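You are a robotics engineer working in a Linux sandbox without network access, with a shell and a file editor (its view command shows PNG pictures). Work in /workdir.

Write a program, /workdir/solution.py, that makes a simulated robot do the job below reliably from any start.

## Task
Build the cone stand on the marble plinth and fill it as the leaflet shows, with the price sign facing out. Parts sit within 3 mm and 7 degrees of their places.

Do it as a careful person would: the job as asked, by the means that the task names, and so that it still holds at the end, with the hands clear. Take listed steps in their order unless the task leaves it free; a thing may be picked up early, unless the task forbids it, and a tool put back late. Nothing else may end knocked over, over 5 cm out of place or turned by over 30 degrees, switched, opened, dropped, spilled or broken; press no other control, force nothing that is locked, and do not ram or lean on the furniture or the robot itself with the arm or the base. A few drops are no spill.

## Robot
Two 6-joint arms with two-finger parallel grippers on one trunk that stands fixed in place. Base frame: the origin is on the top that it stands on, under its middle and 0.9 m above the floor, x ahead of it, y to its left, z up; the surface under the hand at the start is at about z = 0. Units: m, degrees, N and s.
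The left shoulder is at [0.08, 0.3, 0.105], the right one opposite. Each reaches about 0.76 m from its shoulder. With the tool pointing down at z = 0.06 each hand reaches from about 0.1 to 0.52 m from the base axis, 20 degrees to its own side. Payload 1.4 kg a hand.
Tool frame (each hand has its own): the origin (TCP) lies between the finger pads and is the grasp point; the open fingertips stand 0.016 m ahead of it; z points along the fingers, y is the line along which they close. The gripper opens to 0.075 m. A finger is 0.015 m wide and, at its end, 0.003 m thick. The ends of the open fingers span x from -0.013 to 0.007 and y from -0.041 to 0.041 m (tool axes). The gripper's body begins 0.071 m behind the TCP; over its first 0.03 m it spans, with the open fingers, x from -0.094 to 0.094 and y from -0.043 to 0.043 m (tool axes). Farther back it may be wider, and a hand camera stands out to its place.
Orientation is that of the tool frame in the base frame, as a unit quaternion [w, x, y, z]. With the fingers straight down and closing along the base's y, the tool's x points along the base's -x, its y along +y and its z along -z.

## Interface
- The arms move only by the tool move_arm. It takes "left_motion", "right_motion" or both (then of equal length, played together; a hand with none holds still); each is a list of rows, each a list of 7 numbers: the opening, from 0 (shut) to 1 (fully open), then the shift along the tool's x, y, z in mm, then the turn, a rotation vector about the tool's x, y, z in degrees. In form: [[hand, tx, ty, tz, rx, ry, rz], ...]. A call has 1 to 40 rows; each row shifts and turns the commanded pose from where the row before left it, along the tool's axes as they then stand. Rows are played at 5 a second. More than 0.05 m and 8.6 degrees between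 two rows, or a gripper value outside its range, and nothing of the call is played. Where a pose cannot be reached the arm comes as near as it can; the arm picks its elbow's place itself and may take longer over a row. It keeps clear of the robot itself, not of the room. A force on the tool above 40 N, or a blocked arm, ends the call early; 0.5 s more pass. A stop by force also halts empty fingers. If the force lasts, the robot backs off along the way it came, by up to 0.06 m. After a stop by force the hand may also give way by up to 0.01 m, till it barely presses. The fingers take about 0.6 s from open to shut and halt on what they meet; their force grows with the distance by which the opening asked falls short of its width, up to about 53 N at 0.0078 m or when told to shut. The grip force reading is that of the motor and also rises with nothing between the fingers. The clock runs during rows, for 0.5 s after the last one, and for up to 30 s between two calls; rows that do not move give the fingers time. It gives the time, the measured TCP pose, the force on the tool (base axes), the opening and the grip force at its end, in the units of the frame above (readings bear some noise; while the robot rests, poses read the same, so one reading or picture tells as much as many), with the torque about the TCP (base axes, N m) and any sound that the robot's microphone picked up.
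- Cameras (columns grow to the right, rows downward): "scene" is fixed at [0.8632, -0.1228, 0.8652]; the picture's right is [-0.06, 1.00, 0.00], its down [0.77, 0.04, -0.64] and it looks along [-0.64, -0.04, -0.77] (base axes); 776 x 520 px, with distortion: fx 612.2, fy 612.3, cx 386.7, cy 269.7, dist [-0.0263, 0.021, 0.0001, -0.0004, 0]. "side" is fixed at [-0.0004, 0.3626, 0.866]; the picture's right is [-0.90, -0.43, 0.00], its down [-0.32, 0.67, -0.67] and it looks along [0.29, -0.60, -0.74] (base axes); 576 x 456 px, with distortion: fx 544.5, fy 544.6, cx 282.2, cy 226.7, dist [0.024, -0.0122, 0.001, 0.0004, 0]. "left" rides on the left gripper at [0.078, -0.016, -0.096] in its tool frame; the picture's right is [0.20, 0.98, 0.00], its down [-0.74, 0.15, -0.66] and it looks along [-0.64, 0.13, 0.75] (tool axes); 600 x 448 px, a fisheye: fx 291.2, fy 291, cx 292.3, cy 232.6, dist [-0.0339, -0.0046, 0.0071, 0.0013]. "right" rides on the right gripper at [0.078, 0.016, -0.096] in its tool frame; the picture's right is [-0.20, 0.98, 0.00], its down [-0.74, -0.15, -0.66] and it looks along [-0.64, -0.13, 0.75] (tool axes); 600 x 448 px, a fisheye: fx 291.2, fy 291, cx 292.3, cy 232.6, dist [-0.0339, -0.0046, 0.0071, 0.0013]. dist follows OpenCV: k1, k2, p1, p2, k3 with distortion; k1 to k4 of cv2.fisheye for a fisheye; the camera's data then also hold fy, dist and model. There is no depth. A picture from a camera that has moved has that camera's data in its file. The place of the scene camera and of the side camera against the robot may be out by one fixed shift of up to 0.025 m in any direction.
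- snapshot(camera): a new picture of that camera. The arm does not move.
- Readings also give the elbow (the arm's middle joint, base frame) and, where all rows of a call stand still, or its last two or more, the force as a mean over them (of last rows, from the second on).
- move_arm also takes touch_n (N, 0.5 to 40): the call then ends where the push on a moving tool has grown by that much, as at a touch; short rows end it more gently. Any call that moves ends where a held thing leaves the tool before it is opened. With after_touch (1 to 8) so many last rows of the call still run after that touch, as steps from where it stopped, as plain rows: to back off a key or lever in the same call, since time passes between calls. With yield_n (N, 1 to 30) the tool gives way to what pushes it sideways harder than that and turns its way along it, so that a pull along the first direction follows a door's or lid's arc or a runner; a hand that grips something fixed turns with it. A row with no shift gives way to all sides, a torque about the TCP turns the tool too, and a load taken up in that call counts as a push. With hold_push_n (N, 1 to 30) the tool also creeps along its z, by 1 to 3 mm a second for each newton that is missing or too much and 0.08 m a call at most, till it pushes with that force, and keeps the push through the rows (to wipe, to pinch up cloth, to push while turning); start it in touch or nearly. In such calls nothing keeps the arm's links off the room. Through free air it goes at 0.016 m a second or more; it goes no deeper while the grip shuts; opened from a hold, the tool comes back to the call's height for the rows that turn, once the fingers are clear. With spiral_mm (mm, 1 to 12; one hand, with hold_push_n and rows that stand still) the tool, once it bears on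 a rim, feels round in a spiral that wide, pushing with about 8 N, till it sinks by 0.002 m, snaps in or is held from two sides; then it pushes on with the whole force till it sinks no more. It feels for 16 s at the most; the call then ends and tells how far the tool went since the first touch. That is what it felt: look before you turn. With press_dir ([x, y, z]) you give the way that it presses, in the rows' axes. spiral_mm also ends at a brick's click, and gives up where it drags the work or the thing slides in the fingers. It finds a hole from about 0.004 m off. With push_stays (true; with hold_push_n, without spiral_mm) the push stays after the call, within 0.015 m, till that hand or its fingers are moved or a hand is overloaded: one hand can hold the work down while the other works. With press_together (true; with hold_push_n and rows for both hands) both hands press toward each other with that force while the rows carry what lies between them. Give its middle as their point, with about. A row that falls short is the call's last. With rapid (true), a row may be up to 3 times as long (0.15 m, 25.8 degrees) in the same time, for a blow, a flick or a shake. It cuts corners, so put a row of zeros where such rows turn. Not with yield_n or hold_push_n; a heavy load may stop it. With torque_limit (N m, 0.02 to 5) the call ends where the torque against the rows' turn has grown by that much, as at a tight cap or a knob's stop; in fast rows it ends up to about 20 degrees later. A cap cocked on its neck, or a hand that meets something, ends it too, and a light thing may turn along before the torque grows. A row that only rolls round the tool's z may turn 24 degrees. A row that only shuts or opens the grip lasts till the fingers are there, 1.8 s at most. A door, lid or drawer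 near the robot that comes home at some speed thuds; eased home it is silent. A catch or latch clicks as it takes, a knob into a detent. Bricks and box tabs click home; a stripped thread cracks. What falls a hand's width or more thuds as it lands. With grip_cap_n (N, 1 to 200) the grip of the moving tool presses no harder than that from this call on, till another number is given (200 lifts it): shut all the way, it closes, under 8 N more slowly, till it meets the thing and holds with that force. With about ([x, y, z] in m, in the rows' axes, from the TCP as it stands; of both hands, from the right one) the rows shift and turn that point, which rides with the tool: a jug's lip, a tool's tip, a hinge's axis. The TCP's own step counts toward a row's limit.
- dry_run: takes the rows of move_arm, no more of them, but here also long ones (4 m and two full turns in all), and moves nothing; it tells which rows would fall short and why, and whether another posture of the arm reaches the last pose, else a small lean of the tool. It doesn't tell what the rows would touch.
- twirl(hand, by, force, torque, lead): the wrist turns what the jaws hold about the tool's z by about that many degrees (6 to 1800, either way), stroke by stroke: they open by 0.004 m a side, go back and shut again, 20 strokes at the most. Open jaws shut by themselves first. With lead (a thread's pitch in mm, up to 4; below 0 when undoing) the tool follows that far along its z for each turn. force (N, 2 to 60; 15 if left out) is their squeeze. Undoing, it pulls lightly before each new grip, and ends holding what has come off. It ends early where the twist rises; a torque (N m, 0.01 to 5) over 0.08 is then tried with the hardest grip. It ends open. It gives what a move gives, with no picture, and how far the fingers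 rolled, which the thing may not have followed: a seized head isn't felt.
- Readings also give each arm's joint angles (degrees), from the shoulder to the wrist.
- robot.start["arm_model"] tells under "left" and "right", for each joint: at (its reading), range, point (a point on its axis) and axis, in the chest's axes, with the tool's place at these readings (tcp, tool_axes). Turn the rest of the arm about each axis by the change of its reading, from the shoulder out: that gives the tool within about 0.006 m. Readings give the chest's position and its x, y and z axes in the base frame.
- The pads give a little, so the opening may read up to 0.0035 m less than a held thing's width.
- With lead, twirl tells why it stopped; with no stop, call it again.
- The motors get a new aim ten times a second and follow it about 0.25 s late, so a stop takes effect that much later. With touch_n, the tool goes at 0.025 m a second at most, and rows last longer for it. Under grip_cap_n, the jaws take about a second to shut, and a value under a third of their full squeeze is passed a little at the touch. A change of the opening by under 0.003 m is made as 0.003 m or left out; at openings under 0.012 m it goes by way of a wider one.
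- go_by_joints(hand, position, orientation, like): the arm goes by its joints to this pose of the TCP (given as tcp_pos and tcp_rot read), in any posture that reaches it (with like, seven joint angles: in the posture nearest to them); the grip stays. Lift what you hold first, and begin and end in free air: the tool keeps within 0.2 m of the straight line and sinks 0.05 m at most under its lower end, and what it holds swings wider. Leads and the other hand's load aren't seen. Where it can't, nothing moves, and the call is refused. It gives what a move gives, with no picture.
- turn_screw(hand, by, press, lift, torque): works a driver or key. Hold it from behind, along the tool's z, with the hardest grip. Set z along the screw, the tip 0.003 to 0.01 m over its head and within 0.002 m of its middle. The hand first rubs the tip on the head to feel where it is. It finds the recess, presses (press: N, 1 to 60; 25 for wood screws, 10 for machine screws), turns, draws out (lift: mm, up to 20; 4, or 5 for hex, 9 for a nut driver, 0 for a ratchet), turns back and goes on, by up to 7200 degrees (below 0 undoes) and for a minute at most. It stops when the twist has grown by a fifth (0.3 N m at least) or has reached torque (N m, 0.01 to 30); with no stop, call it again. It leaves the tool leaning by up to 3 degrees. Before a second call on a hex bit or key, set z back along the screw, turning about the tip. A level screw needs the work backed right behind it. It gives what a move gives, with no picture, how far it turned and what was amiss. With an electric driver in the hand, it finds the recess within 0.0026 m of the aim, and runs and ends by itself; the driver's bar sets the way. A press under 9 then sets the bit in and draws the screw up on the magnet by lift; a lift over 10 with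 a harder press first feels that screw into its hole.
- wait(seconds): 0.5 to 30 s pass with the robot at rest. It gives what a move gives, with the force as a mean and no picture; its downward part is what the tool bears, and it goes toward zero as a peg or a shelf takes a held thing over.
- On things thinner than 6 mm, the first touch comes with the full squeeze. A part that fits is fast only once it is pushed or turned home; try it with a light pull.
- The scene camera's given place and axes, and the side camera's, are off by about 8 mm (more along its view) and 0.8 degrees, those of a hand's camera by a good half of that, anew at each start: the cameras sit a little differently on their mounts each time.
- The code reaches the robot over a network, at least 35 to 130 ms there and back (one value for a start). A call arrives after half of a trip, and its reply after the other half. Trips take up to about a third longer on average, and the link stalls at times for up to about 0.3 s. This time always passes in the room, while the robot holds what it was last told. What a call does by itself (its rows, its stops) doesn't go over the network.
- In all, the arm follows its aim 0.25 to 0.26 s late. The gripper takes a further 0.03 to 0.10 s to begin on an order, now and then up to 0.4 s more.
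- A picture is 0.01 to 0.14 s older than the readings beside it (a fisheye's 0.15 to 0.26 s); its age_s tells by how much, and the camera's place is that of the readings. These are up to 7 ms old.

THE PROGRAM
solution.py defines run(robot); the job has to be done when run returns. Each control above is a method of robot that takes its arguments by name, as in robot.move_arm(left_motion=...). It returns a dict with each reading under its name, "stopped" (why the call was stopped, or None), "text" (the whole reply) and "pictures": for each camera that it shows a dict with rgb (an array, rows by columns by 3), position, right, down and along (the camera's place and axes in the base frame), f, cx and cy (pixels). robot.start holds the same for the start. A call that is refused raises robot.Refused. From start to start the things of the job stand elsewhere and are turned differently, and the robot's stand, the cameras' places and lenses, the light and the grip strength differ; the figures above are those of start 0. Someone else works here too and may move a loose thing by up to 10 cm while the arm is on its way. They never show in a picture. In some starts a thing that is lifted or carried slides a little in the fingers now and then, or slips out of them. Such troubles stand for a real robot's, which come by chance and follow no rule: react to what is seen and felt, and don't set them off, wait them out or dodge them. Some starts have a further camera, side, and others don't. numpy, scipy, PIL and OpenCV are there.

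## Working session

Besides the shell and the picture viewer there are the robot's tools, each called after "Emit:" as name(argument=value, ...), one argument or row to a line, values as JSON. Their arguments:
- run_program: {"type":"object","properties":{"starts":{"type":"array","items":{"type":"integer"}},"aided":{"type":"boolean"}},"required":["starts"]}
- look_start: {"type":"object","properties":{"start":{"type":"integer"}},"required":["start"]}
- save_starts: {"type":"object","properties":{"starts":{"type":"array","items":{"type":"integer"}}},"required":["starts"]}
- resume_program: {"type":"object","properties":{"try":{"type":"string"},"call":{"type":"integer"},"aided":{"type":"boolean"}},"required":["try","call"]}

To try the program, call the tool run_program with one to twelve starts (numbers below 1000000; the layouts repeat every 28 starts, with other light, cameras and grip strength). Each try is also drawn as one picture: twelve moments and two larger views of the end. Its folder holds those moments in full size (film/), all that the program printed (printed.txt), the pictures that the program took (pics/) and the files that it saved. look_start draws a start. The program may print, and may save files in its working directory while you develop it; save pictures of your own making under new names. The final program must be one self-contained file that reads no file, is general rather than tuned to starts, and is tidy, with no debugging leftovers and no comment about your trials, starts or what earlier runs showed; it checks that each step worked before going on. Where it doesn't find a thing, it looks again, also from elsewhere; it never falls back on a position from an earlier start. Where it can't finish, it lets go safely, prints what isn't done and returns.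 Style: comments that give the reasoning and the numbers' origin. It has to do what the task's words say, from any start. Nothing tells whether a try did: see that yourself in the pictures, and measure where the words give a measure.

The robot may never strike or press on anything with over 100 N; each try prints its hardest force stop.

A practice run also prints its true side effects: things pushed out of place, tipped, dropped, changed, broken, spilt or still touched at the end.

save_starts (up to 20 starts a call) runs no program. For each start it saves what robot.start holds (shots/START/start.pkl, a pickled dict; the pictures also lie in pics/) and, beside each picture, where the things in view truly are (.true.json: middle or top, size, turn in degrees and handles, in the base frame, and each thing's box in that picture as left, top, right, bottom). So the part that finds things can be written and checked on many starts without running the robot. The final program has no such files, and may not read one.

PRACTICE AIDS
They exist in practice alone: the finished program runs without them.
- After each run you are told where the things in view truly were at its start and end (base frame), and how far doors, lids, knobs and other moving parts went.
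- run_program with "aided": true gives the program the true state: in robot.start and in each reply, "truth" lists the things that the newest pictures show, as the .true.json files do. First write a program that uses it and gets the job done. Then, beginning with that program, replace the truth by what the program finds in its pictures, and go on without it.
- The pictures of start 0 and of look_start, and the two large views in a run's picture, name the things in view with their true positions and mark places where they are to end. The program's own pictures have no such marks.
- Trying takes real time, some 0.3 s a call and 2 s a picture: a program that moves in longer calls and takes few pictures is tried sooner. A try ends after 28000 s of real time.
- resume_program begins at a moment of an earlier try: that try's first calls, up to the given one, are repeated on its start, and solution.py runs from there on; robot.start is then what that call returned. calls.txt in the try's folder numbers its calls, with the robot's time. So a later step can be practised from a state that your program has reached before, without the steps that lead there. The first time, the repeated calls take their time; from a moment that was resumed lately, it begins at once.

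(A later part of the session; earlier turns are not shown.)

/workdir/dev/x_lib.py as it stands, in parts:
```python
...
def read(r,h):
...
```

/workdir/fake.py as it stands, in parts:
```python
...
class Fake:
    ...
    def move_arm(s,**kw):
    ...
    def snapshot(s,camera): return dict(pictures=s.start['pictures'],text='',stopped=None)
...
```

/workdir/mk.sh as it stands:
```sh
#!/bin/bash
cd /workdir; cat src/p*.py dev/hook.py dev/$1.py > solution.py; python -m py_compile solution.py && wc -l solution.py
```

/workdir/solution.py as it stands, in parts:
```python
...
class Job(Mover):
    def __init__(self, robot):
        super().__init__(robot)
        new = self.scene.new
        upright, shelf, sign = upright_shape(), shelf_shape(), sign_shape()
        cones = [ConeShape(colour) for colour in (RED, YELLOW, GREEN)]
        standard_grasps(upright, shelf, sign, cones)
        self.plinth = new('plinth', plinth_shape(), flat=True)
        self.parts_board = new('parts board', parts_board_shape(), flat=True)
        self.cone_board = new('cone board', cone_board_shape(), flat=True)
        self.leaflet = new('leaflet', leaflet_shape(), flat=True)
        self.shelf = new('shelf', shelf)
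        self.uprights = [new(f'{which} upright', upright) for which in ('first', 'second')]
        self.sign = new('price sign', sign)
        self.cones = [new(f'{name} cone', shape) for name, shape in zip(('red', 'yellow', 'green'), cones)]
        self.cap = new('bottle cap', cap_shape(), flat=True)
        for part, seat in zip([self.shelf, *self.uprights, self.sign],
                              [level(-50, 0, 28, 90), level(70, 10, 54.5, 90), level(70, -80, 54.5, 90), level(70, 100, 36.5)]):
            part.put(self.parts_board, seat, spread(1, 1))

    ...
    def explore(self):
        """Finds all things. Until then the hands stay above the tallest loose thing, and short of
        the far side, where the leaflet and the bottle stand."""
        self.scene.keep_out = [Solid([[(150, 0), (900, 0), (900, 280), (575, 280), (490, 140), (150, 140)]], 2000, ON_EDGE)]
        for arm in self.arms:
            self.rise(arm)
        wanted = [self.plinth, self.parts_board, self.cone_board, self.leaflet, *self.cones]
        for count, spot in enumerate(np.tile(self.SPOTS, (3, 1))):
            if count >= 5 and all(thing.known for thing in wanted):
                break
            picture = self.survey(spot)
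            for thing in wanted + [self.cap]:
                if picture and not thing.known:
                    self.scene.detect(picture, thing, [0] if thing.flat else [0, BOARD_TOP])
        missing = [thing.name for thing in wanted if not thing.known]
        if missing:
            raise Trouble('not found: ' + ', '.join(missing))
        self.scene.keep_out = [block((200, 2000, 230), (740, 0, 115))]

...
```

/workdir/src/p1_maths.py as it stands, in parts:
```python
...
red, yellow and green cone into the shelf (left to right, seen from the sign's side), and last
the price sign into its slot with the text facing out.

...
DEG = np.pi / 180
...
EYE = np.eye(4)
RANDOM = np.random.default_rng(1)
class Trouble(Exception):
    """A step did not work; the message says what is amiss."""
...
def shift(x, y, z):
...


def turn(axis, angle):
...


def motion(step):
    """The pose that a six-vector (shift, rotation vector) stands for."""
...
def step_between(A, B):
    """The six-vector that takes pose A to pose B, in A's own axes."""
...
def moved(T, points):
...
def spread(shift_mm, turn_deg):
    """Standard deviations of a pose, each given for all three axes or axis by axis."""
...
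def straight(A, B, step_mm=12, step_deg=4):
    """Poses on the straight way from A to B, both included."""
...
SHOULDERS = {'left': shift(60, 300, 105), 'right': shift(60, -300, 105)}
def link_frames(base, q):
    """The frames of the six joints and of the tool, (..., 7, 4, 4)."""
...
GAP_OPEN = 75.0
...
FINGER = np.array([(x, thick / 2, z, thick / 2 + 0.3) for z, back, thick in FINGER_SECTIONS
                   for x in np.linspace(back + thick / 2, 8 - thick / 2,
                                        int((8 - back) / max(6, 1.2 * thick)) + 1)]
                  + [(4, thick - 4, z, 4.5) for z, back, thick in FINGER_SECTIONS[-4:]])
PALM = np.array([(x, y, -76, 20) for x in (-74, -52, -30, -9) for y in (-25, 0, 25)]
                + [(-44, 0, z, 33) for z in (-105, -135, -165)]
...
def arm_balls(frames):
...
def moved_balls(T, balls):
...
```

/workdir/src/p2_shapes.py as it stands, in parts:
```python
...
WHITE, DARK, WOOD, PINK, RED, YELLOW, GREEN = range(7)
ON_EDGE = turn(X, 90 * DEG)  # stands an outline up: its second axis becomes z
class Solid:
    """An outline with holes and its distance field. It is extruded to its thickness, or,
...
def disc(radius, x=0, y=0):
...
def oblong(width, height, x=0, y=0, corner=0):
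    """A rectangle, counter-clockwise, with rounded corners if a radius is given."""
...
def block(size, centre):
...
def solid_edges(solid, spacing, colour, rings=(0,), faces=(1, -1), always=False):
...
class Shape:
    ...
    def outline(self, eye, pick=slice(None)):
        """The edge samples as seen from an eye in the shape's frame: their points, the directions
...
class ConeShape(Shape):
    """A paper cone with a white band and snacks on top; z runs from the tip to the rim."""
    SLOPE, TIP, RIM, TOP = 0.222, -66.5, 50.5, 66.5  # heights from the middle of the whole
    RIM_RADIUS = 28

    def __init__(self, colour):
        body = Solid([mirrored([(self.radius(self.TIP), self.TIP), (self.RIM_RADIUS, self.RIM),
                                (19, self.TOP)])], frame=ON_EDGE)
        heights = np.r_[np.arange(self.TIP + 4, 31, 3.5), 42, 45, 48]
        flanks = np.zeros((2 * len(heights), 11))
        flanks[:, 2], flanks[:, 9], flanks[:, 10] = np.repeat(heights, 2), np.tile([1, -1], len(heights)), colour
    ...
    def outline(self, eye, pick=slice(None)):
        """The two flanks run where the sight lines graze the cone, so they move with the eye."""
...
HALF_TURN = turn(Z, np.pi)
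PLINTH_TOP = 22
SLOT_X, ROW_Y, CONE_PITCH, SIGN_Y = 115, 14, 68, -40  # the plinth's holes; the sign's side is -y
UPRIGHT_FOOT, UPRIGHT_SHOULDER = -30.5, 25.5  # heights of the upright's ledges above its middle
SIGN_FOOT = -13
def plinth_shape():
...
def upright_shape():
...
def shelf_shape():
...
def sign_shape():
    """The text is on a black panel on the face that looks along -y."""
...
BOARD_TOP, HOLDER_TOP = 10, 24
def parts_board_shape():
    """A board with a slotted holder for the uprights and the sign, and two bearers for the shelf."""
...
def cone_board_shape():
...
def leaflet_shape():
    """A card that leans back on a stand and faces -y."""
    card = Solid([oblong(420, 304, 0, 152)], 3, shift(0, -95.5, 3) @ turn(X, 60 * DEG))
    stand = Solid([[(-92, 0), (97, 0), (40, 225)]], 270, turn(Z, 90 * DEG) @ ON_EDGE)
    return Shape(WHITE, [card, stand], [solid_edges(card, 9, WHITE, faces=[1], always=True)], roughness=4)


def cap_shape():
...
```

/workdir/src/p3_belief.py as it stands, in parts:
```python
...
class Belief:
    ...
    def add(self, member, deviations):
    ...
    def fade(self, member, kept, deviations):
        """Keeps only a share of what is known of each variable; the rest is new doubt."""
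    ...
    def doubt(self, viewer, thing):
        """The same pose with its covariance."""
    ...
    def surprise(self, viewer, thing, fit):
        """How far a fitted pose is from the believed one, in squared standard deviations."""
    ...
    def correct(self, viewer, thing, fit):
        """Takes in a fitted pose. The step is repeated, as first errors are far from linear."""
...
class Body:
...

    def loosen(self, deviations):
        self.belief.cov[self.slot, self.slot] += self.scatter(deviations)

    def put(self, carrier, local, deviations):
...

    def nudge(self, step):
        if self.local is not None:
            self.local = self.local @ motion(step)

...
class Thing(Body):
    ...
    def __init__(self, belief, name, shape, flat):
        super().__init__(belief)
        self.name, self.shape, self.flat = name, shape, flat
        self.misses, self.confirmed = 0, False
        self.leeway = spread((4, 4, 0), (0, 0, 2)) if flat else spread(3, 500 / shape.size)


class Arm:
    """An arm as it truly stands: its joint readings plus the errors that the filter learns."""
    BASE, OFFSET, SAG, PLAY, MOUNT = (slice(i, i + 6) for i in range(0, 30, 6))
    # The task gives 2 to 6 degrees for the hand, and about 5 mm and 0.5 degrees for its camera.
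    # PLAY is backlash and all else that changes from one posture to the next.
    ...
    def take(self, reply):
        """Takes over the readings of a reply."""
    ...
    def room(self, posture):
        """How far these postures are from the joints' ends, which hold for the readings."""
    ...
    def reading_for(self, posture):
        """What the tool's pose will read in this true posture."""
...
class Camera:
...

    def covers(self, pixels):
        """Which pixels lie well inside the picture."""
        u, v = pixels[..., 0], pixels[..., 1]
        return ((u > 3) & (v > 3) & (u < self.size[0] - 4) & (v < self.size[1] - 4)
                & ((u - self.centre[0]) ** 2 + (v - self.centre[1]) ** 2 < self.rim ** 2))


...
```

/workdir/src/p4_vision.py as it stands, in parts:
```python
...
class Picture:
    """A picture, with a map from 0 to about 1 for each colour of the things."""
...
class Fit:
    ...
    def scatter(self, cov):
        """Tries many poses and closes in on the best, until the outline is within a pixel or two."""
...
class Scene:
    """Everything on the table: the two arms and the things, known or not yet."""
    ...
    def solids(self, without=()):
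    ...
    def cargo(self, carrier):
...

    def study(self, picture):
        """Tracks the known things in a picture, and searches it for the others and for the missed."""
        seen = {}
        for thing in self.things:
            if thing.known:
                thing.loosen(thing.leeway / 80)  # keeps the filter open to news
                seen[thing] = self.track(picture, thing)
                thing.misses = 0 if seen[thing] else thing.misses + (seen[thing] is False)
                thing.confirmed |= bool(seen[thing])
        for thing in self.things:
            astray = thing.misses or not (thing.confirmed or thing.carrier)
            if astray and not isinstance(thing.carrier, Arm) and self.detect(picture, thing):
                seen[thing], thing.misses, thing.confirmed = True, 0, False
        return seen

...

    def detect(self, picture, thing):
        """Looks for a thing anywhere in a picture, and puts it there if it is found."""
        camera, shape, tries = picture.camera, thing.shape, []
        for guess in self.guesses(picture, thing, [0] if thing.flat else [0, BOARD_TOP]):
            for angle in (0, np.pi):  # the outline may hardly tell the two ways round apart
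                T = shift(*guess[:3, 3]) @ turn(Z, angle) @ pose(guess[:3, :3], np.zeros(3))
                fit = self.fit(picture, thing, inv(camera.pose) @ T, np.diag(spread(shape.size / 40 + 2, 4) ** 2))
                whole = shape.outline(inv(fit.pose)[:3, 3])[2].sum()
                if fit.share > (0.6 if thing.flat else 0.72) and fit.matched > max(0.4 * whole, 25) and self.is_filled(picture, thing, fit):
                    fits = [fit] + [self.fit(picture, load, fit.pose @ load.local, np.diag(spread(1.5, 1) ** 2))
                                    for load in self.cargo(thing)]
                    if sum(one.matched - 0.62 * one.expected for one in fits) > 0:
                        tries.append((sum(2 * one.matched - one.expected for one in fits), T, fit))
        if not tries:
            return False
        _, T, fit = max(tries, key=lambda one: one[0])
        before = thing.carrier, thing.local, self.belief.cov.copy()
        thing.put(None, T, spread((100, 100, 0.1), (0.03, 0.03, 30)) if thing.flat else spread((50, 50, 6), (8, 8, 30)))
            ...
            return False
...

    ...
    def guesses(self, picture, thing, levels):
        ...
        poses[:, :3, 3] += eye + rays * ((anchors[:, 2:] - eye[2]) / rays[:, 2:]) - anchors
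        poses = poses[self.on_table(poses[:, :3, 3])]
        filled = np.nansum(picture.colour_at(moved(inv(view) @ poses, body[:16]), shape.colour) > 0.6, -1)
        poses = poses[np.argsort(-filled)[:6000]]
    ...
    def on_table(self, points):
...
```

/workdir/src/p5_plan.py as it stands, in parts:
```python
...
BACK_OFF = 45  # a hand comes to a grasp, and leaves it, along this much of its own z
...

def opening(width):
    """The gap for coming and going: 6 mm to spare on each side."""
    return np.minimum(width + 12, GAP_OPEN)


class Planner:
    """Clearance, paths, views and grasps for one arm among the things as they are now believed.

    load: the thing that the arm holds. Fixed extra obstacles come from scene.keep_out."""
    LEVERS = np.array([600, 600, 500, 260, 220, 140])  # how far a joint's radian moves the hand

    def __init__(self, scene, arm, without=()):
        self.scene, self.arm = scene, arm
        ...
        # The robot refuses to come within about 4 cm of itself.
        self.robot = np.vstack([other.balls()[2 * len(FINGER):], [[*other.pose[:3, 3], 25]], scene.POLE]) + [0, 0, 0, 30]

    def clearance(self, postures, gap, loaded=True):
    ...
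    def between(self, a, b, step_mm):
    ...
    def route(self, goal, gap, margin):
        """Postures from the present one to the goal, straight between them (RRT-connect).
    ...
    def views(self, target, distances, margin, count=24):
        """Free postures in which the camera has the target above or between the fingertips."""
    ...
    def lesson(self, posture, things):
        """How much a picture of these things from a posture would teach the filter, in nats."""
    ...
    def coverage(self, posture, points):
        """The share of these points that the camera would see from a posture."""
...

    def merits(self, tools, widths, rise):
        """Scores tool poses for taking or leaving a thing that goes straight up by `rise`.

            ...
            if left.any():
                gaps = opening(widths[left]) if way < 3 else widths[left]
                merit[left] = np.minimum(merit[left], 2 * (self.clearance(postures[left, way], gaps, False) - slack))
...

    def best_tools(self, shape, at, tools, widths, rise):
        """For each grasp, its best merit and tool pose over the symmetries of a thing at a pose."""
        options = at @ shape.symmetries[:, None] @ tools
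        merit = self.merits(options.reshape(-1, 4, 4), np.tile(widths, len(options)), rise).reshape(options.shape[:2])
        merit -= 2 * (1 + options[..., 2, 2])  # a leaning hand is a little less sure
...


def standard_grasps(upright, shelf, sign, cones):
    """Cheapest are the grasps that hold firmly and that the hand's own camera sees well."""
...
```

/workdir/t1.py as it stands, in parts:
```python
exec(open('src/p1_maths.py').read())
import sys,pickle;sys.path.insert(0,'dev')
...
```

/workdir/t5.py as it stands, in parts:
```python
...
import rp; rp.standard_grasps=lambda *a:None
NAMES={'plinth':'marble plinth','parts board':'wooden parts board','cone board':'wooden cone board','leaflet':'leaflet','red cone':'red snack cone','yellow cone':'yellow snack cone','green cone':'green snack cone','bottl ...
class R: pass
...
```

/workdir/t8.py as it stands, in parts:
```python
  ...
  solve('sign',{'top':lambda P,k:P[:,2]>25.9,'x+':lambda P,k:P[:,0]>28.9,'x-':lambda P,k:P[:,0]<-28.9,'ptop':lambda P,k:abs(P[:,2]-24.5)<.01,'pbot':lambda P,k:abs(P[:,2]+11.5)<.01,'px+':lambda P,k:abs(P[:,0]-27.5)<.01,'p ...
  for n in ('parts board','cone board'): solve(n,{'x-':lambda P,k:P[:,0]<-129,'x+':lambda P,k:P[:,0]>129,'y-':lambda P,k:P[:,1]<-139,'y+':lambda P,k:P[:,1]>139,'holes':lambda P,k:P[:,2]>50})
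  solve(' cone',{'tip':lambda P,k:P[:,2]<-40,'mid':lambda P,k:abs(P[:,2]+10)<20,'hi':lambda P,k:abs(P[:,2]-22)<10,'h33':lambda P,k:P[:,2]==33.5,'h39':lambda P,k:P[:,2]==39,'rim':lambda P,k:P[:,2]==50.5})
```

```bash
cd /workdir; python - <<'EOF'
p='src/p2_shapes.py';s=open(p).read()
s=s.replace("oblong(420, 304, 0, 152)], 3, shift(0, -95.5, 3) @ turn(X, 60 * DEG))","oblong(420, 300, 0, 150)], 3, shift(0, -95.5, 5) @ turn(X, 60.3 * DEG))")
s=s.replace("[solid_edges(card, 9, WHITE, faces=[1], always=True)], roughness=4)","[solid_edges(card, 9, WHITE, faces=[1], always=True)], roughness=3)")
s=s.replace("SLOPE, TIP, RIM, TOP = 0.222,","SLOPE, TIP, RIM, TOP = 0.2195,")
open(p,'w').write(s)

p='src/p1_maths.py';s=open(p).read()
s=s.replace("PALM = np.array([(x, y, -76, 20)","PALM = np.array([(x, y, -78, 18)")
open(p,'w').write(s)

p='src/p3_belief.py';s=open(p).read()
s=s.replace('''    def nudge(self, step):
        self.errors += step
''','''    def strain(self, times):
        """Forgets the play, and allows so many times more of it: a touch bends the arm unseen."""
        kept = np.ones(30)
        kept[self.PLAY] = 0
        self.belief.fade(self, kept, times * self.DEVIATIONS)
        self.nudge(self.errors * (kept - 1))

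    def nudge(self, step):
        self.errors += step
''')
s=s.replace('''    def loosen(self, deviations):''','''    def hand_over(self, carrier, deviations):
        """Leaves the body where it is, but has something else carry it."""
        self.put(carrier, inv(carrier.pose) @ self.pose if carrier else self.pose, deviations)

    def loosen(self, deviations):''')
open(p,'w').write(s)

p='src/p4_vision.py';s=open(p).read()
a=s.index("    def study(");b=s.index("    def detect(")
s=s[:a]+'''    def study(self, picture, subjects=()):
        """Tracks the known things in a picture, and searches it for the others and for the missed.

        Returns the things that showed. A thing that merely fits badly counts as missed only if
        it is among the subjects of the picture, since chance views are often poor."""
        seen = set()
        for thing in self.things:
            if thing.known:
                thing.loosen(thing.leeway / (25 if thing.held else 80))  # keeps the filter open to news
                if self.track(picture, thing, thing in subjects):
                    seen.add(thing)
                    thing.misses, thing.confirmed = 0, True
        for thing in self.things:
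            astray = thing.misses or not (thing.confirmed or thing.carrier)
            if astray and not thing.held and self.detect(picture, thing):
                thing.misses, thing.confirmed = 0, False
        return seen

    def track(self, picture, thing, insist):
        """Corrects the belief by a thing's outline near its believed place; True if it is there."""
        camera, belief = picture.camera, self.belief
        expected, cov = belief.doubt(camera, thing)
        if not camera.resolves(thing.shape, expected):
            return False
        fit = self.fit(picture, thing, expected, cov)
        if fit.expected < 20:
            return False
        if fit.share < 0.6 or belief.surprise(camera, thing, fit) > 25:
            if fit.expected < 0.35 * thing.shape.outline(inv(expected)[:3, 3])[2].sum() and not insist:
                return False
            for times in (1, 3)[:1 + insist]:  # it may have been nudged, or have slid
                wide = self.fit(picture, thing, expected, cov + thing.scatter(times * thing.leeway))
                if wide.share > 0.7 and wide.matched >= 30:
                    thing.loosen(times * thing.leeway)
                    fit = wide
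                    break
            else:
                thing.misses += fit.share < 0.5 and (insist or fit.absent > 0.6)
                return False
        belief.correct(camera, thing, fit)
        return True

'''+s[b:]
s=s.replace("        poses = poses[self.on_table(poses[:, :3, 3])]\n","        poses = poses[self.on_table(poses[:, :3, 3]) & camera.resolves(shape, inv(view) @ poses)]\n")
open(p,'w').write(s)

p='src/p3_belief.py';s=open(p).read()
s=s.replace('''    def covers(self, pixels):''','''    def resolves(self, shape, poses):
        """Whether a shape at these poses in the camera's frame spans enough pixels to be told."""
        return self.focal[0] * shape.size > 40 * norm(poses[..., :3, 3], axis=-1)

    def covers(self, pixels):''')
s=s.replace('''spread(3, 500 / shape.size)

''','''spread(3, 500 / shape.size)

    @property
    def held(self):
        return isinstance(self.carrier, Arm)

''')
open(p,'w').write(s)

p='src/p5_plan.py';s=open(p).read()
s=s.replace('''def opening(width):
    """The gap for coming and going: 6 mm to spare on each side."""
    return np.minimum(width + 12, GAP_OPEN)
''','''TAKING, LEAVING = 6, 4  # what each finger has to spare as the hand comes for a thing, or leaves it


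def opening(width, spare):
    return np.minimum(width + 2 * spare, GAP_OPEN)
''')
s=s.replace('''    load: the thing that the arm holds. Fixed extra obstacles come from scene.keep_out."""''','''    without: things to leave out. alone: the other arm will be out of the way by then."""''')
s=s.replace("def __init__(self, scene, arm, without=()):","def __init__(self, scene, arm, without=(), alone=False):")
s=s.replace('''        self.robot = np.vstack([other.balls()[2 * len(FINGER):], [[*other.pose[:3, 3], 25]], scene.POLE]) + [0, 0, 0, 30]
''','''        bulk = arm_balls(other.frames)[:3] if alone else np.vstack([other.balls()[2 * len(FINGER):], [*other.pose[:3, 3], 25]])
        self.robot = np.vstack([bulk, scene.POLE]) + [0, 0, 0, 30]
''')
s=s.replace("def merits(self, tools, widths, rise):","def merits(self, tools, widths, spare, rise):").replace("opening(widths[left]) if","opening(widths[left], spare) if")
s=s.replace("def best_tools(self, shape, at, tools, widths, rise):","def best_tools(self, shape, at, tools, widths, spare, rise):").replace("np.tile(widths, len(options)), rise)","np.tile(widths, len(options)), spare, rise)")
open(p,'w').write(s)
EOF
cat > src/p6_move.py <<'EOF'

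# ---------------------------------------------------------------- moving and looking

class Mover:
    """Drives the arms and their cameras, and keeps the scene up to date."""
    # Spots on the table whose surroundings cover it.
    SPOTS = np.array([(470, -130), (260, -40), (290, -400), (430, 250), (500, 80), (450, 470), (300, -220),
                      (230, 200), (280, -600), (560, 330), (480, -480), (150, -100), (260, 480)])

    def __init__(self, robot):
        self.robot, self.scene = robot, Scene(robot.start)
        self.arms = self.scene.arms

    def other(self, arm):
        return self.arms[arm is self.arms[0]]

    def play(self, arm, commands, rest=2, **options):
        """Plays commanded poses, a row each, then rows at rest. Returns why it stopped, if it did."""
        commands = [arm.command, *commands]
        commands += commands[-1:] * rest
        for first in range(0, len(commands) - 1, 40):
            part = commands[first:first + 41]
            rows = [[float(arm.grip), *(step_between(a, b) / spread(1, 1)).tolist()] for a, b in zip(part, part[1:])]
            reply = self.robot.move_arm(**{arm.side + '_motion': rows}, **options)
            for each in self.arms:
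                each.take(reply)
            stop = reply['stopped'] or ('out of reach' if 'out of reach' in reply['text'] else None)
            arm.command = arm.read if stop else part[-1]
            if stop and arm.held:
                self.robot_wait(arm)
            if arm.held and arm.gap < 2:
                thing, arm.held = arm.held, None
                thing.hand_over(None, 3 * thing.leeway)
                thing.misses = 9
                raise Trouble(f'the {thing.name} slipped out of the fingers')
            if stop:
                return stop

    def robot_wait(self, arm):
        arm.take(self.robot.wait(seconds=1.5))

    def set_gap(self, arm, gap, **options):
        arm.grip = gap / GAP_OPEN
        self.play(arm, [], rest=4, **options)

    def relax(self, arm):
        """Takes the command back to where the tool is, so that it stops pushing."""
        self.play(arm, straight(arm.command, arm.read)[1:], rest=1)
        arm.strain(3)

    def travel(self, arm, goal, margin=15):
        """Goes round all that is known to a posture."""
        planner = Planner(self.scene, arm)
        path = planner.route(goal, max(arm.gap, arm.grip * GAP_OPEN), margin)
        commands = []
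        for a, b in zip(path, path[1:]):
            steps = planner.between(a, b, 16 if arm.held else 20)[1:]
            commands += [arm.reading_for(posture) for posture in [*steps, b]]  # pauses at corners
        stop = self.play(arm, [*straight(arm.command, arm.reading_for(path[0]))[1:], *commands])
        if arm.held:
            arm.held.loosen(arm.held.leeway / 4)
        if stop:
            raise Trouble(f'the {arm.side} arm stopped on its way: {stop}')

    def glide(self, arm, tool, step_mm=7, **options):
        """Moves the tool straight to a true pose nearby.

        The soft joints lag behind their command by about the same amount there as here, so the
        command moves by just the change that the readings are to make."""
        posture = arm.posture(tool)
        if arm.room(posture) < 0:
            raise Trouble(f'the {arm.side} arm cannot reach where it should go')
        goal = arm.reading_for(posture)
        command = pose(arm.command[:3, :3] @ arm.read[:3, :3].T @ goal[:3, :3],
                       arm.command[:3, 3] - arm.read[:3, 3] + goal[:3, 3])
        return self.play(arm, straight(arm.command, command, step_mm)[1:], **options)

    def steer(self, arm, aim, points, tolerance, subjects):
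        """Brings the tool to aim(), a pose that hangs on what is believed, looking as it goes.

        The joints stick and slip by some 0.2 degrees, so each move ends about a millimetre off,
        at random: it is repeated until these points of the tool happen to be within tolerance.
        Returns the things that the last picture showed."""
        def error():
            tool = aim()
            return max(norm((moved(tool, points) - moved(arm.pose, points)) * [1, 1, 0.5], axis=1).max(),
                       0.5 * tolerance * norm(step_between(arm.pose, tool)[3:]) / DEG)

        for round_ in range(3):
            for attempt in range(7):
                if error() < tolerance * (1 + 0.08 * attempt):
                    break
                if np.any(arm.command[:3, 3] - arm.read[:3, 3] > 9) or np.any(arm.command[:3, 3] - arm.read[:3, 3] < -9):
                    self.relax(arm)
                    raise Trouble(f'something is in the way of the {arm.side} hand')
                stop = self.glide(arm, aim())
                if stop:
                    raise Trouble(f'the {arm.side} arm stopped: {stop}')
            seen = self.look(arm.camera, subjects)
            if self.watcher:
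                seen |= self.look(self.watcher.camera, subjects)
            if error() < 1.5 * tolerance or any(thing.misses or not thing.confirmed for thing in subjects):
                break
        return seen

    watcher = None

    def park(self, arm):
        """Folds an arm up at its own side, out of the other's way."""
        posture = np.array([65 if arm.side == 'left' else -65, -25, 10, -45, 0, 0]) * DEG
        if arm is self.watcher:
            self.watcher = None
        if abs(arm.posture(arm.pose) - posture).max() > 8 * DEG:
            self.travel(arm, posture)

    def look(self, camera, subjects=()):
        """Takes a picture and studies it; returns the things that showed."""
        shot = self.robot.snapshot(camera=camera.name)['pictures'][camera.name]
        return self.scene.study(Picture(camera, shot['rgb']), subjects)

    def go_to_view(self, arm, target, distances, worth, margin=20):
        """Goes to the view of a point that is worth most, the nearer first if all else is equal."""
        planner, here = Planner(self.scene, arm), arm.posture(arm.pose)
        postures = planner.views(target, distances, margin)
        values = [worth(planner, posture) - norm((posture - here) * planner.LEVERS) / 1500 for posture in postures]
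        for best in np.argsort(values)[::-1][:3]:
            try:
                self.travel(arm, postures[best], margin)
                return True
            except Trouble:
                pass
        return False

    def inspect(self, arm, things, distances=(140, 250)):
        """Looks at things from where that teaches most; returns the things that showed."""
        target = np.mean([moved(thing.pose, thing.shape.balls[:, :3]).mean(0) for thing in things], 0)
        if self.go_to_view(arm, target, distances, lambda planner, posture: planner.lesson(posture, things)):
            return self.look(arm.camera, things[:1])
        return set()

    def nearest_arm(self, spot):
        """The arm whose shoulder is nearest, once the other has made room for it."""
        arm = min(self.arms, key=lambda arm: norm(arm.base[:2, 3] - spot[:2]))
        self.park(self.other(arm))
        return arm

    def survey(self, spot):
        """Takes a picture of a spot's surroundings."""
        arm = self.nearest_arm(spot)
        patch = np.c_[np.vstack([disc(radius, *spot)[::4] for radius in (50, 110, 170)]), np.full(48, 30)]
        if self.go_to_view(arm, np.r_[spot, 20], (260, 400),
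                           lambda planner, posture: 10 * planner.coverage(posture, patch), 25):
            self.look(arm.camera)

    def locate(self, thing):
        """Makes sure by a close look where a thing is. If it is not where it was, the search
        begins with the overview and goes on round that place, in ever wider circles."""
        last = thing.pose[:2, 3] if thing.known else None
        spots = list(self.SPOTS) if last is None else [last, *sorted(self.SPOTS, key=lambda spot: norm(spot - last))]
        for spot in [None, None, *spots, *spots]:
            if thing.known and thing.misses < 2:
                if thing in self.inspect(self.nearest_arm(thing.pose[:3, 3]), [thing]):
                    return
            elif spot is not None:
                self.survey(spot)
            if spot is None and (thing.misses or not thing.known):
                for arm in self.arms:
                    self.park(arm)
                self.look(self.scene.overview)
        raise Trouble(f'the {thing.name} cannot be found')
EOF
cat > src/p7_job.py <<'EOF'

# ---------------------------------------------------------------- the job

def level(x, y, z, yaw_deg=0):
    return shift(x, y, z) @ turn(Z, yaw_deg * DEG)


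class Seat:
    """A place for a thing, on a carrier or on the table. The thing comes down to it from above.

    stages: the heights at which the hand halts to look and to correct.
    releases: the heights at which it may let go, where there is no room to go all the way.
    depth: how long the tab and its slot overlap; 0 for a loose fit."""

    def __init__(self, carrier, local, depth=0, stages=(25, 6), releases=(0,)):
        self.carrier, self.local, self.depth, self.releases = carrier, local, depth, releases
        self.stages = (depth + 16, depth + 3.5) if depth else stages

    @property
    def pose(self):
        return self.carrier.pose @ self.local if self.carrier else self.local


class Job(Mover):
    FOOT, TAB = 13, 18  # the lengths of the parts' lower tabs and of an upright's upper one
    CONE_GRIP = 14  # N; enough for a cone's weight, and gentle on its paper

    def __init__(self, robot):
        super().__init__(robot)
        new = self.scene.new
        upright, shelf, sign = upright_shape(), shelf_shape(), sign_shape()
        cones = [ConeShape(colour) for colour in (RED, YELLOW, GREEN)]
        standard_grasps(upright, shelf, sign, cones)
        self.plinth = new('plinth', plinth_shape(), flat=True)
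        self.parts_board = new('parts board', parts_board_shape(), flat=True)
        self.cone_board = new('cone board', cone_board_shape(), flat=True)
        self.leaflet = new('leaflet', leaflet_shape(), flat=True)
        self.shelf = new('shelf', shelf)
        self.uprights = [new(f'{which} upright', upright) for which in ('first', 'second')]
        self.sign = new('price sign', sign)
        self.cones = [new(f'{name} cone', shape) for name, shape in zip(('red', 'yellow', 'green'), cones)]
        new('bottle cap', cap_shape(), flat=True)
        self.holder = [level(70, 10, HOLDER_TOP, 90), level(70, -80, HOLDER_TOP, 90), level(70, 100, HOLDER_TOP)]
        self.shelf.put(self.parts_board, level(-50, 0, HOLDER_TOP + 4, 90), spread(1, 1))
        for part, slot, foot in zip([*self.uprights, self.sign], self.holder, [UPRIGHT_FOOT, UPRIGHT_FOOT, SIGN_FOOT]):
            part.put(self.parts_board, shift(0, 0, -foot) @ slot, spread(1, 1))

        shelf_z = PLINTH_TOP - UPRIGHT_FOOT + UPRIGHT_SHOULDER + 4
        self.end_slots = [Seat(self.plinth, level(x, ROW_Y, PLINTH_TOP - UPRIGHT_FOOT, 90), self.FOOT)
                          for x in (-SLOT_X, SLOT_X)]
        self.seats = {self.shelf: Seat(self.plinth, level(0, ROW_Y, shelf_z), self.TAB),
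                      self.sign: Seat(self.plinth, level(0, SIGN_Y, PLINTH_TOP - SIGN_FOOT), self.FOOT, releases=(0, 7))}
        for cone, x in zip(self.cones, (-CONE_PITCH, 0, CONE_PITCH)):
            self.seats[cone] = Seat(self.plinth, level(x, ROW_Y, 67), stages=(96, 30), releases=(3, 14))

    # ---- getting to know the table and the arms

    def explore(self):
        """Finds all things. Until then the hands stay above the tallest loose thing, and short of
        the far side, where the leaflet and the bottle stand."""
        self.scene.keep_out = [Solid([[(150, 0), (900, 0), (900, 280), (575, 280), (490, 140), (150, 140)]], 2000, ON_EDGE)]
        for arm in self.arms:  # leaning the upper arm back lifts the hand straight off what lies under it
            postures = np.linspace(arm.q, arm.q - [0, 26 * DEG, 0, 0, 0, 0], 8)[1:]
            self.play(arm, link_frames(SHOULDERS[arm.side], postures)[:, 6])
        for arm in self.arms:
            self.park(arm)
        self.look(self.scene.overview)
        wanted = [self.plinth, self.parts_board, self.cone_board, self.leaflet, *self.cones]
        spots = itertools.cycle(self.SPOTS)
        for count in range(3 * len(self.SPOTS)):
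            open_ = [thing for thing in wanted if not thing.confirmed or thing.misses]
            if not open_:
                self.scene.keep_out = [block((200, 2000, 230), (740, 0, 115))]
                return
            found = [thing for thing in open_ if thing.known and not thing.misses]
            self.survey(found[count % len(found)].pose[:2, 3] if found and count % 4 < 3 else next(spots))
        raise Trouble('not found: ' + ', '.join(thing.name for thing in open_))

    def calibrate(self):
        """Lets each arm look at the plinth and at its own board from the most telling postures."""
        for arm in self.arms[::-1]:
            self.park(self.other(arm))
            board = min(self.parts_board, self.cone_board, key=lambda board: norm((board.pose - arm.base)[:2, 3]))
            for things in [[self.plinth]] * 4 + [[board, *self.scene.cargo(board)]] * 3:
                self.inspect(arm, things, (170, 330))

    # ---- choosing how to bring a thing to its seat

    def prospects(self, arm, thing, seat, tools, widths):
        """For each grasp: the merit of leaving the thing at a seat, the tool's pose, and the release."""
        planner = Planner(self.scene, arm, [thing], alone=True)
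        merits, poses = zip(*(planner.best_tools(thing.shape, shift(0, 0, release) @ seat.pose, tools, widths,
                                                 LEAVING, seat.stages[0] - release) for release in seat.releases))
        merits = np.array(merits) - 2 * np.arange(len(merits))[:, None]
        best, each = merits.argmax(0), np.arange(len(tools))
        return merits[best, each], np.array(poses)[best, each], np.array(seat.releases)[best]

    def stopovers(self, thing):
        """Seats where a thing can be left and taken anew: free slots of the holder, then bare spots."""
        others = [(solid, inv(frame)) for solid, frame in self.scene.solids([thing])]
        if thing is self.sign or thing in self.uprights:
            foot, slots = (SIGN_FOOT, self.holder) if thing is self.sign else (UPRIGHT_FOOT, self.holder[:2])
            for slot, way in itertools.product(slots, (EYE, HALF_TURN)[:1 + (thing is self.sign)]):
                if all(norm((part.local - slot)[:2, 3]) > 20 for part in self.scene.cargo(self.parts_board) if part is not thing):
                    yield Seat(self.parts_board, shift(0, 0, -foot) @ slot @ way, self.FOOT)
        boards = self.parts_board, self.cone_board
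        for _ in range(1500):
            rests = thing.shape.rests[:1] if thing in self.cones else thing.shape.rests
            T = level(RANDOM.uniform(170, 470), RANDOM.uniform(*(board.pose[1, 3] for board in boards)), 0,
                      RANDOM.uniform(0, 360)) @ RANDOM.choice(rests)
            balls = moved_balls(T, thing.shape.balls)
            on = [board for board in boards if (abs(moved(inv(board.pose), balls[:, :3])[:, :2]) < [122, 132]).all()]
            floors = [board.shape.solids[0] for board in on]
            T, balls = shift(0, 0, BOARD_TOP * len(on)) @ T, balls + [0, 0, BOARD_TOP * len(on), 0]
            if all((solid.distance(moved(back, balls[:, :3])) > balls[:, 3] + 20).all()
                   for solid, back in others if not any(solid is floor for floor in floors)):
                yield Seat(None, T, releases=(1.5,))

    def plan(self, thing, goal, stopovers=()):
        """The best (score, arm, grasp, tool pose, seat) to go on with: straight to the goal if
        that leaves room enough, or else to a stopover from which another grasp gets there."""
        grasps = thing.shape.grasps

        def all_grasps(seat):
            return {arm: self.prospects(arm, thing, seat, grasps.tools, grasps.widths)[0] for arm in self.arms}

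        def score(merit):
            return np.minimum(merit, 4) + 0.3 * (merit - grasps.costs * 2)

        def first_leg(seat, merits):
            if thing.held:
                arm = thing.carrier
                merit = self.prospects(arm, thing, seat, inv(thing.local)[None], np.array([arm.gap]))[0][0]
                return min(merit, 4) + 0.3 * merit + 2, arm, None, None, seat
            options = []
            for arm, (merit, tools) in taking.items():
                scores = score(np.minimum(merit, merits[arm]))
                options.append((scores.max(), arm, scores.argmax(), tools[scores.argmax()], seat))
            return max(options, key=lambda option: option[0])

        if not thing.held:
            taking = {arm: Planner(self.scene, arm, [thing], alone=True).best_tools(
                thing.shape, thing.pose, grasps.tools, grasps.widths, TAKING, self.lift(thing)) for arm in self.arms}
            bar = max(score(merit).max() for merit, _ in taking.values())
        else:
            bar = np.inf
        leaving = all_grasps(goal)
        best = first_leg(goal, leaving)
        bar = min(bar, max(score(merit).max() for merit in leaving.values()), 5) - 3
        for count, seat in enumerate(itertools.islice(stopovers, 40)):
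            if best[0] > bar - count / 10:
                break
            there = all_grasps(seat)
            onward = max(score(np.minimum(there[arm], leaving[arm])).max() for arm in self.arms)
            first = first_leg(seat, there)
            if min(first[0], onward) - 2 > best[0]:
                best = min(first[0], onward) - 2, *first[1:]
        return best

    def lift(self, thing):
        """How far a thing goes straight up before it is carried off."""
        if thing.carrier is self.plinth:
            return self.seats[thing].stages[0] if thing in self.seats else 30
        return 28

    # ---- taking and leaving

    def pick(self, arm, thing, grasp, tool):
        width = thing.shape.grasps.widths[grasp]
        relative = inv(thing.pose) @ tool
        rise = self.lift(thing)
        self.park(self.other(arm))
        self.set_gap(arm, opening(width, TAKING))
        self.travel(arm, arm.posture(tool @ shift(0, 0, -BACK_OFF)))
        self.look(arm.camera, [thing])
        tips = np.array([(0, -width / 2, 10), (0, width / 2, 10)])
        try:
            for back, tolerance in ((25, 2), (0, 1.2)):
                if thing.misses or norm(step_between(tool, thing.pose @ relative)[:3]) > 12:
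                    raise Trouble(f'the {thing.name} is no longer where it was')
                self.steer(arm, lambda: thing.pose @ relative @ shift(0, 0, -back), tips, tolerance, [thing])
            before = thing.pose
            self.set_gap(arm, 0, grip_cap_n=self.CONE_GRIP if thing in self.cones else 200)
            if not max(width - 8, 2) < arm.gap < width + 5:
                raise Trouble(f'the fingers did not close on the {thing.name}')
        except Trouble:
            self.set_gap(arm, opening(width, TAKING))
            self.withdraw(arm)
            raise
        # The pads centre and square the thing; only what is off within their plane stays so.
        off = step_between(before @ relative, arm.pose) * [1, 0, 1, 0, 1, 0]
        thing.put(arm, inv(relative @ motion(off)), spread((1, 1, 1), (2, 1.5, 2)))
        arm.held = thing
        self.glide(arm, shift(0, 0, rise) @ arm.pose, 4)
        self.look(arm.camera, [thing])

    def withdraw(self, arm):
        self.relax(arm)
        self.glide(arm, arm.pose @ shift(0, 0, -BACK_OFF))

    def place(self, arm, thing, seat):
        _, tool, release = (each[0] for each in self.prospects(arm, thing, seat, inv(thing.local)[None], np.array([arm.gap])))
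        turned = inv(seat.pose) @ shift(0, 0, -release) @ tool @ thing.local  # the symmetry that was chosen
        subjects = [thing] + [seat.carrier] * bool(seat.carrier)

        def aim(height):
            return shift(0, 0, height) @ seat.pose @ turned @ inv(thing.local)

        def come_to(height, tolerance):
            points = thing.shape.balls[:, :3]
            heights = moved(seat.pose @ turned, points)[:, 2]
            self.steer(arm, lambda: aim(height), moved(thing.local, points[heights < heights.min() + 5]), tolerance, subjects)
            if any(each.misses > 1 for each in subjects):
                raise Trouble(f'the {thing.name} or its seat is not where it should be')

        self.travel(arm, arm.posture(aim(seat.stages[0])))
        self.look(arm.camera, subjects)
        if not seat.depth:
            for height in seat.stages:
                come_to(height, 2)
            self.glide(arm, aim(release), 4)
        else:
            for attempt in range(6):
                if attempt and not self.watcher:
                    self.watch(arm, thing, seat)
                come_to(seat.stages[0], 2)
                come_to(seat.stages[1], 0.7)
                self.glide(arm, aim(release - 1 if release else -8), 3)
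                if attempt >= 2 and (arm.pose - aim(release))[2, 3] > 3:
                    self.play(arm, [], hold_push_n=10, spiral_mm=4, press_dir=(-arm.pose[2, :3]).tolist())
                self.relax(arm)
                thing.loosen(thing.leeway / 4)
                for each in {arm, self.watcher or arm}:
                    self.look(each.camera, subjects)
                if self.offset(thing, seat.pose)[0] < release + 3:
                    break
                self.glide(arm, shift(0, 0, seat.stages[0] - (arm.pose - aim(0))[2, 3]) @ arm.pose, 4)
                arm.strain(1.5)
            else:
                raise Trouble(f'the {thing.name} does not go into its place')
        thing.hand_over(seat.carrier, spread((1.5, 1.5, 3), 3))
        thing.local = shift(0, 0, -release) @ thing.local
        arm.held = None
        self.set_gap(arm, opening(max(arm.gap, 6), LEAVING))
        self.withdraw(arm)
        self.look(arm.camera, [thing])

    def watch(self, arm, thing, seat):
        """Brings the other hand's camera to where it sees both the held thing and its seat."""
        if self.inspect(self.other(arm), [thing, seat.carrier], (170, 300)):
            self.watcher = self.other(arm)

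    def offset(self, thing, place):
        """How far (mm) and by what angle a thing is from a place, up to its symmetries."""
        steps = np.array([step_between(place @ symmetry, thing.pose) for symmetry in thing.shape.symmetries])
        if thing in self.cones:
            steps[:, 5] = 0
        return norm(steps[0, :3]), norm(steps[:, 3:], axis=1).min()

    def sits(self, thing):
        """Whether it is in its place, with a margin for what the pictures may be off."""
        if not thing.known or thing.held or thing.misses or thing not in self.seats:
            return False
        distance, angle = self.offset(thing, self.seats[thing].pose)
        return distance < (5 if thing in self.cones else 2.2) and angle < 5 * DEG

    def bring(self, thing):
        """Brings a thing to its seat, whatever goes amiss on the way, and sees it sit there."""
        goal, seat = self.seats[thing], None
        for attempt in range(14):
            try:
                if not thing.held:
                    self.locate(thing)
                    if self.sits(thing):
                        return
                    score, arm, grasp, tool, seat = self.plan(thing, goal, self.stopovers(thing))
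                    if score < -12:
                        raise Trouble(f'no grasp brings the {thing.name} on')
                    self.pick(arm, thing, grasp, tool)
                score, arm, _, _, seat = self.plan(thing, goal, itertools.chain([seat], self.stopovers(thing)))
                self.place(arm, thing, seat)
            except Trouble as trouble:
                print(trouble)
        raise Trouble(f'the {thing.name} is not in its place')

    def build(self):
        self.explore()
        self.calibrate()
        free = list(self.uprights)
        while free:
            taken = [self.seats[upright] for upright in self.uprights if upright not in free]
            pairs = [(upright, slot) for upright in free for slot in self.end_slots if slot not in taken]
            upright, self.seats[upright] = max(pairs, key=lambda pair: self.plan(*pair)[0])
            self.bring(upright)
            free.remove(upright)
        self.bring(self.shelf)
        red, yellow, green = self.cones
        for cone in (yellow, red, green):
            self.bring(cone)
        self.bring(self.sign)
        for arm in self.arms:
            self.park(arm)
EOF
cat > dev/hook.py <<'EOF'


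# ======== development only
import pickle, time, traceback
np.set_printoptions(precision=1, suppress=True, linewidth=200)
LOG = []
class Spy:
    def __init__(s, robot): s.r = robot; s.start = robot.start; s.Refused = robot.Refused; s.n = 0; s.truth = robot.start.get('truth'); s.job = None; s.last = robot.start
    def __getattr__(s, name):
        def call(**kw):
            e = dict(n=s.n + 1, call=name, kw=kw)
            if s.job:
                e['cmd'] = {a.side: a.command for a in s.job.arms}; e['err'] = {a.side: a.errors.copy() for a in s.job.arms}
                e['things'] = {t.name: (getattr(t.carrier, 'name', None) or getattr(t.carrier, 'side', None), t.local, t.pose) for t in s.job.scene.things if t.known}
                e['gap'] = {a.side: a.gap for a in s.job.arms}; e['q'] = {a.side: a.q for a in s.job.arms}; e['over'] = s.job.scene.overview.local
                if name == 'snapshot': e['cov'] = s.job.scene.belief.cov.astype(np.float64)
            r = getattr(s.r, name)(**kw); s.n += 1
            if r.get('truth'): s.truth = r['truth']
            if 'clock' in r: s.last = r
            e['r'] = {k: v for k, v in r.items() if k != 'arm_model'}
            LOG.append(e)
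            if name != 'dry_run' and name != 'snapshot':
                ex = [l for l in r['text'].split('\n') if not l.startswith(('left_', 'right_', 'chest', 'clock', 'right joints', 'left joints'))]
                if ex: print('   #%d TEXT' % s.n, ex)
            return r
        return call
def say(*a): print('#%d %.0fs' % (SPY.n, SPY.last['clock']), *a, flush=True)
_fit, _track, _detect, _look = Scene.fit, Scene.track, Scene.detect, Mover.look
FITS = []; NOTES = []
def fit_(s, p, t, *a):
    f = _fit(s, p, t, *a); f.thing = t; f.sur = s.belief.surprise(p.camera, t, f) if f.expected >= 12 and t.known else -1; FITS.append(f); return f
def short(t): return ''.join(w[:2] for w in t.name.split())
def track_(s, p, t, insist):
    FITS.clear(); m = t.misses; r = _track(s, p, t, insist)
    if FITS and (insist or FITS[0].expected >= 20 and (len(FITS) > 1 or t.name == 'plinth')): NOTES.append(short(t) + ('+' if r else '-' if t.misses > m else '?') + '>'.join('%d/%d(%.0f)' % (f.matched, f.expected, f.sur) for f in FITS))
    return r
def detect_(s, p, t, *a):
    FITS.clear(); r = _detect(s, p, t, *a)
    if r: NOTES.append('DET[%s %s %s]' % (short(t), t.pose[:3, 3], max(('%d/%d' % (f.matched, f.expected) for f in FITS if f.thing is t), key=lambda x: eval(x + '.001'))))
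    return r
def vec(A, B): return step_between(A, B) / spread(1, 1)
def look_(s, cam, *a):
    NOTES.clear(); r = _look(s, cam, *a)
    for arm in s.arms:
        if arm.held:
            t = arm.held; T, cov = s.scene.belief.doubt(s.plinth, t)
            if getattr(t, 'first', None) is None or t.first[0] != s.picks: t.first = (s.picks, t.local); NOTES.append('local %s' % t.local[:3, 3])
            NOTES.append('| slid %s sd %s' % (vec(inv(t.first[1]), inv(t.local)), np.sqrt(np.diag(cov)) / spread(1, 1)))
            if t in s.seats and s.offset(t, s.seats[t].pose)[0] < 110:
                NOTES.append('at %s' % min((vec(s.seats[t].pose, t.pose @ y) for y in t.shape.symmetries), key=lambda v: norm(v[3:])))
    say('look', cam.name[0], *NOTES); return r
Scene.fit, Scene.track, Scene.detect, Mover.look = fit_, track_, detect_, look_
Job.picks = 0
def wrap(name, before, after=None):
    f = getattr(Job, name)
    def g(s, *a, **k):
        t0 = time.process_time()
        if before: before(s, *a, **k)
        r = f(s, *a, **k)
        if after: after(s, r, time.process_time() - t0, *a, **k)
        return r
    setattr(Job, name, g)
def on_pick(s, arm, t, g, tool):
    s.picks += 1; G = t.shape.grasps
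    say('PICK', t.name, arm.side, 'at', t.pose[:3, 3], 'grasp', G.tools[g][:3, 3], 'y', G.tools[g][:3, 1], 'z', G.tools[g][:3, 2], 'w', G.widths[g], 'tool z', tool[:3, 2])
wrap('pick', on_pick, lambda s, r, dt, arm, t, *a: say('  held gap %.1f grip %.0f' % (arm.gap, SPY.last[arm.side + '_grip_force'])))
wrap('place', lambda s, arm, t, seat: say('PLACE', t.name, 'goal' if seat is s.seats.get(t) else 'stopover', seat.pose[:3, 3]))
wrap('plan', None, lambda s, r, dt, t, goal, *a: say('plan', t.name, '%.1f' % r[0], r[1].side, 'direct' if r[4] is goal else 'via', '%.0fs' % dt))
wrap('sits', None, lambda s, r, dt, t: t.known and t in s.seats and s.offset(t, s.seats[t].pose)[0] < 40 and say('sits', t.name, r, min((vec(s.seats[t].pose, t.pose @ y) for y in t.shape.symmetries), key=lambda v: norm(v[3:]))))
wrap('calibrate', lambda s: say('CALIBRATE'), lambda s, r, dt: show(s))
def show(job):
    for a in job.arms: print(a.side, *[str(np.round(x, 2).tolist()) for x in (a.errors / np.r_[spread(1, 1), [DEG] * 18, spread(1, 1)]).reshape(5, 6)])
    print('  ', *['%s %s' % (short(t), t.pose[:3, 3]) for t in job.scene.things if t.known])
def run(robot):
    global SPY
    SPY = Spy(robot); t0 = time.time()
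    try:
        job = Job(SPY); SPY.job = job
        main(job)
    except Exception: traceback.print_exc(file=__import__('sys').stdout)
    finally:
        if SPY.job: show(SPY.job)
        print('real %.0f s, cpu %.0f s' % (time.time() - t0, time.process_time()))
        pickle.dump(dict(start=robot.start, log=LOG), open('log.pkl', 'wb'))
EOF
cat > dev/m3.py <<'EOF'
def main(job):
    job.build()
EOF
./mk.sh m3; cat fake.py
```

```text
1815 solution.py
"""kinematic fake robot with blank pictures, to shake out bugs"""
import pickle,numpy as np,sys
import solution as S
class Fake:
    class Refused(Exception): pass
    def __init__(s,n):
        s.start=pickle.load(open(f'shots/{n}/start.pkl','rb'));s.r=dict(s.start);sc=S.Scene(s.start);s.T={a.side:a.read for a in sc.arms}
    def move_arm(s,**kw):
        for h in s.T:
            for row in kw.get(h+'_motion',[]):
                assert np.linalg.norm(row[1:4])<50 and np.linalg.norm(row[4:])<8.6,row
                s.T[h]=s.T[h]@S.motion(np.array(row[1:])*S.spread(1,1));s.r[h+'_finger_gap']=row[0]*.075;s.r['clock']+=.2
            x,y,z,w=S.Rotation.from_matrix(s.T[h][:3,:3]).as_quat();s.r[h+'_tcp_rot']=[w,x,y,z];s.r[h+'_tcp_pos']=s.T[h][:3,3]/1000
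        s.r['text']='';return dict(s.r)
    def snapshot(s,camera): return dict(pictures=s.start['pictures'],text='',stopped=None)
if __name__=='__main__':
    import os;f=Fake(int(sys.argv[1]));os.chdir('/tmp');S.run(f)
```

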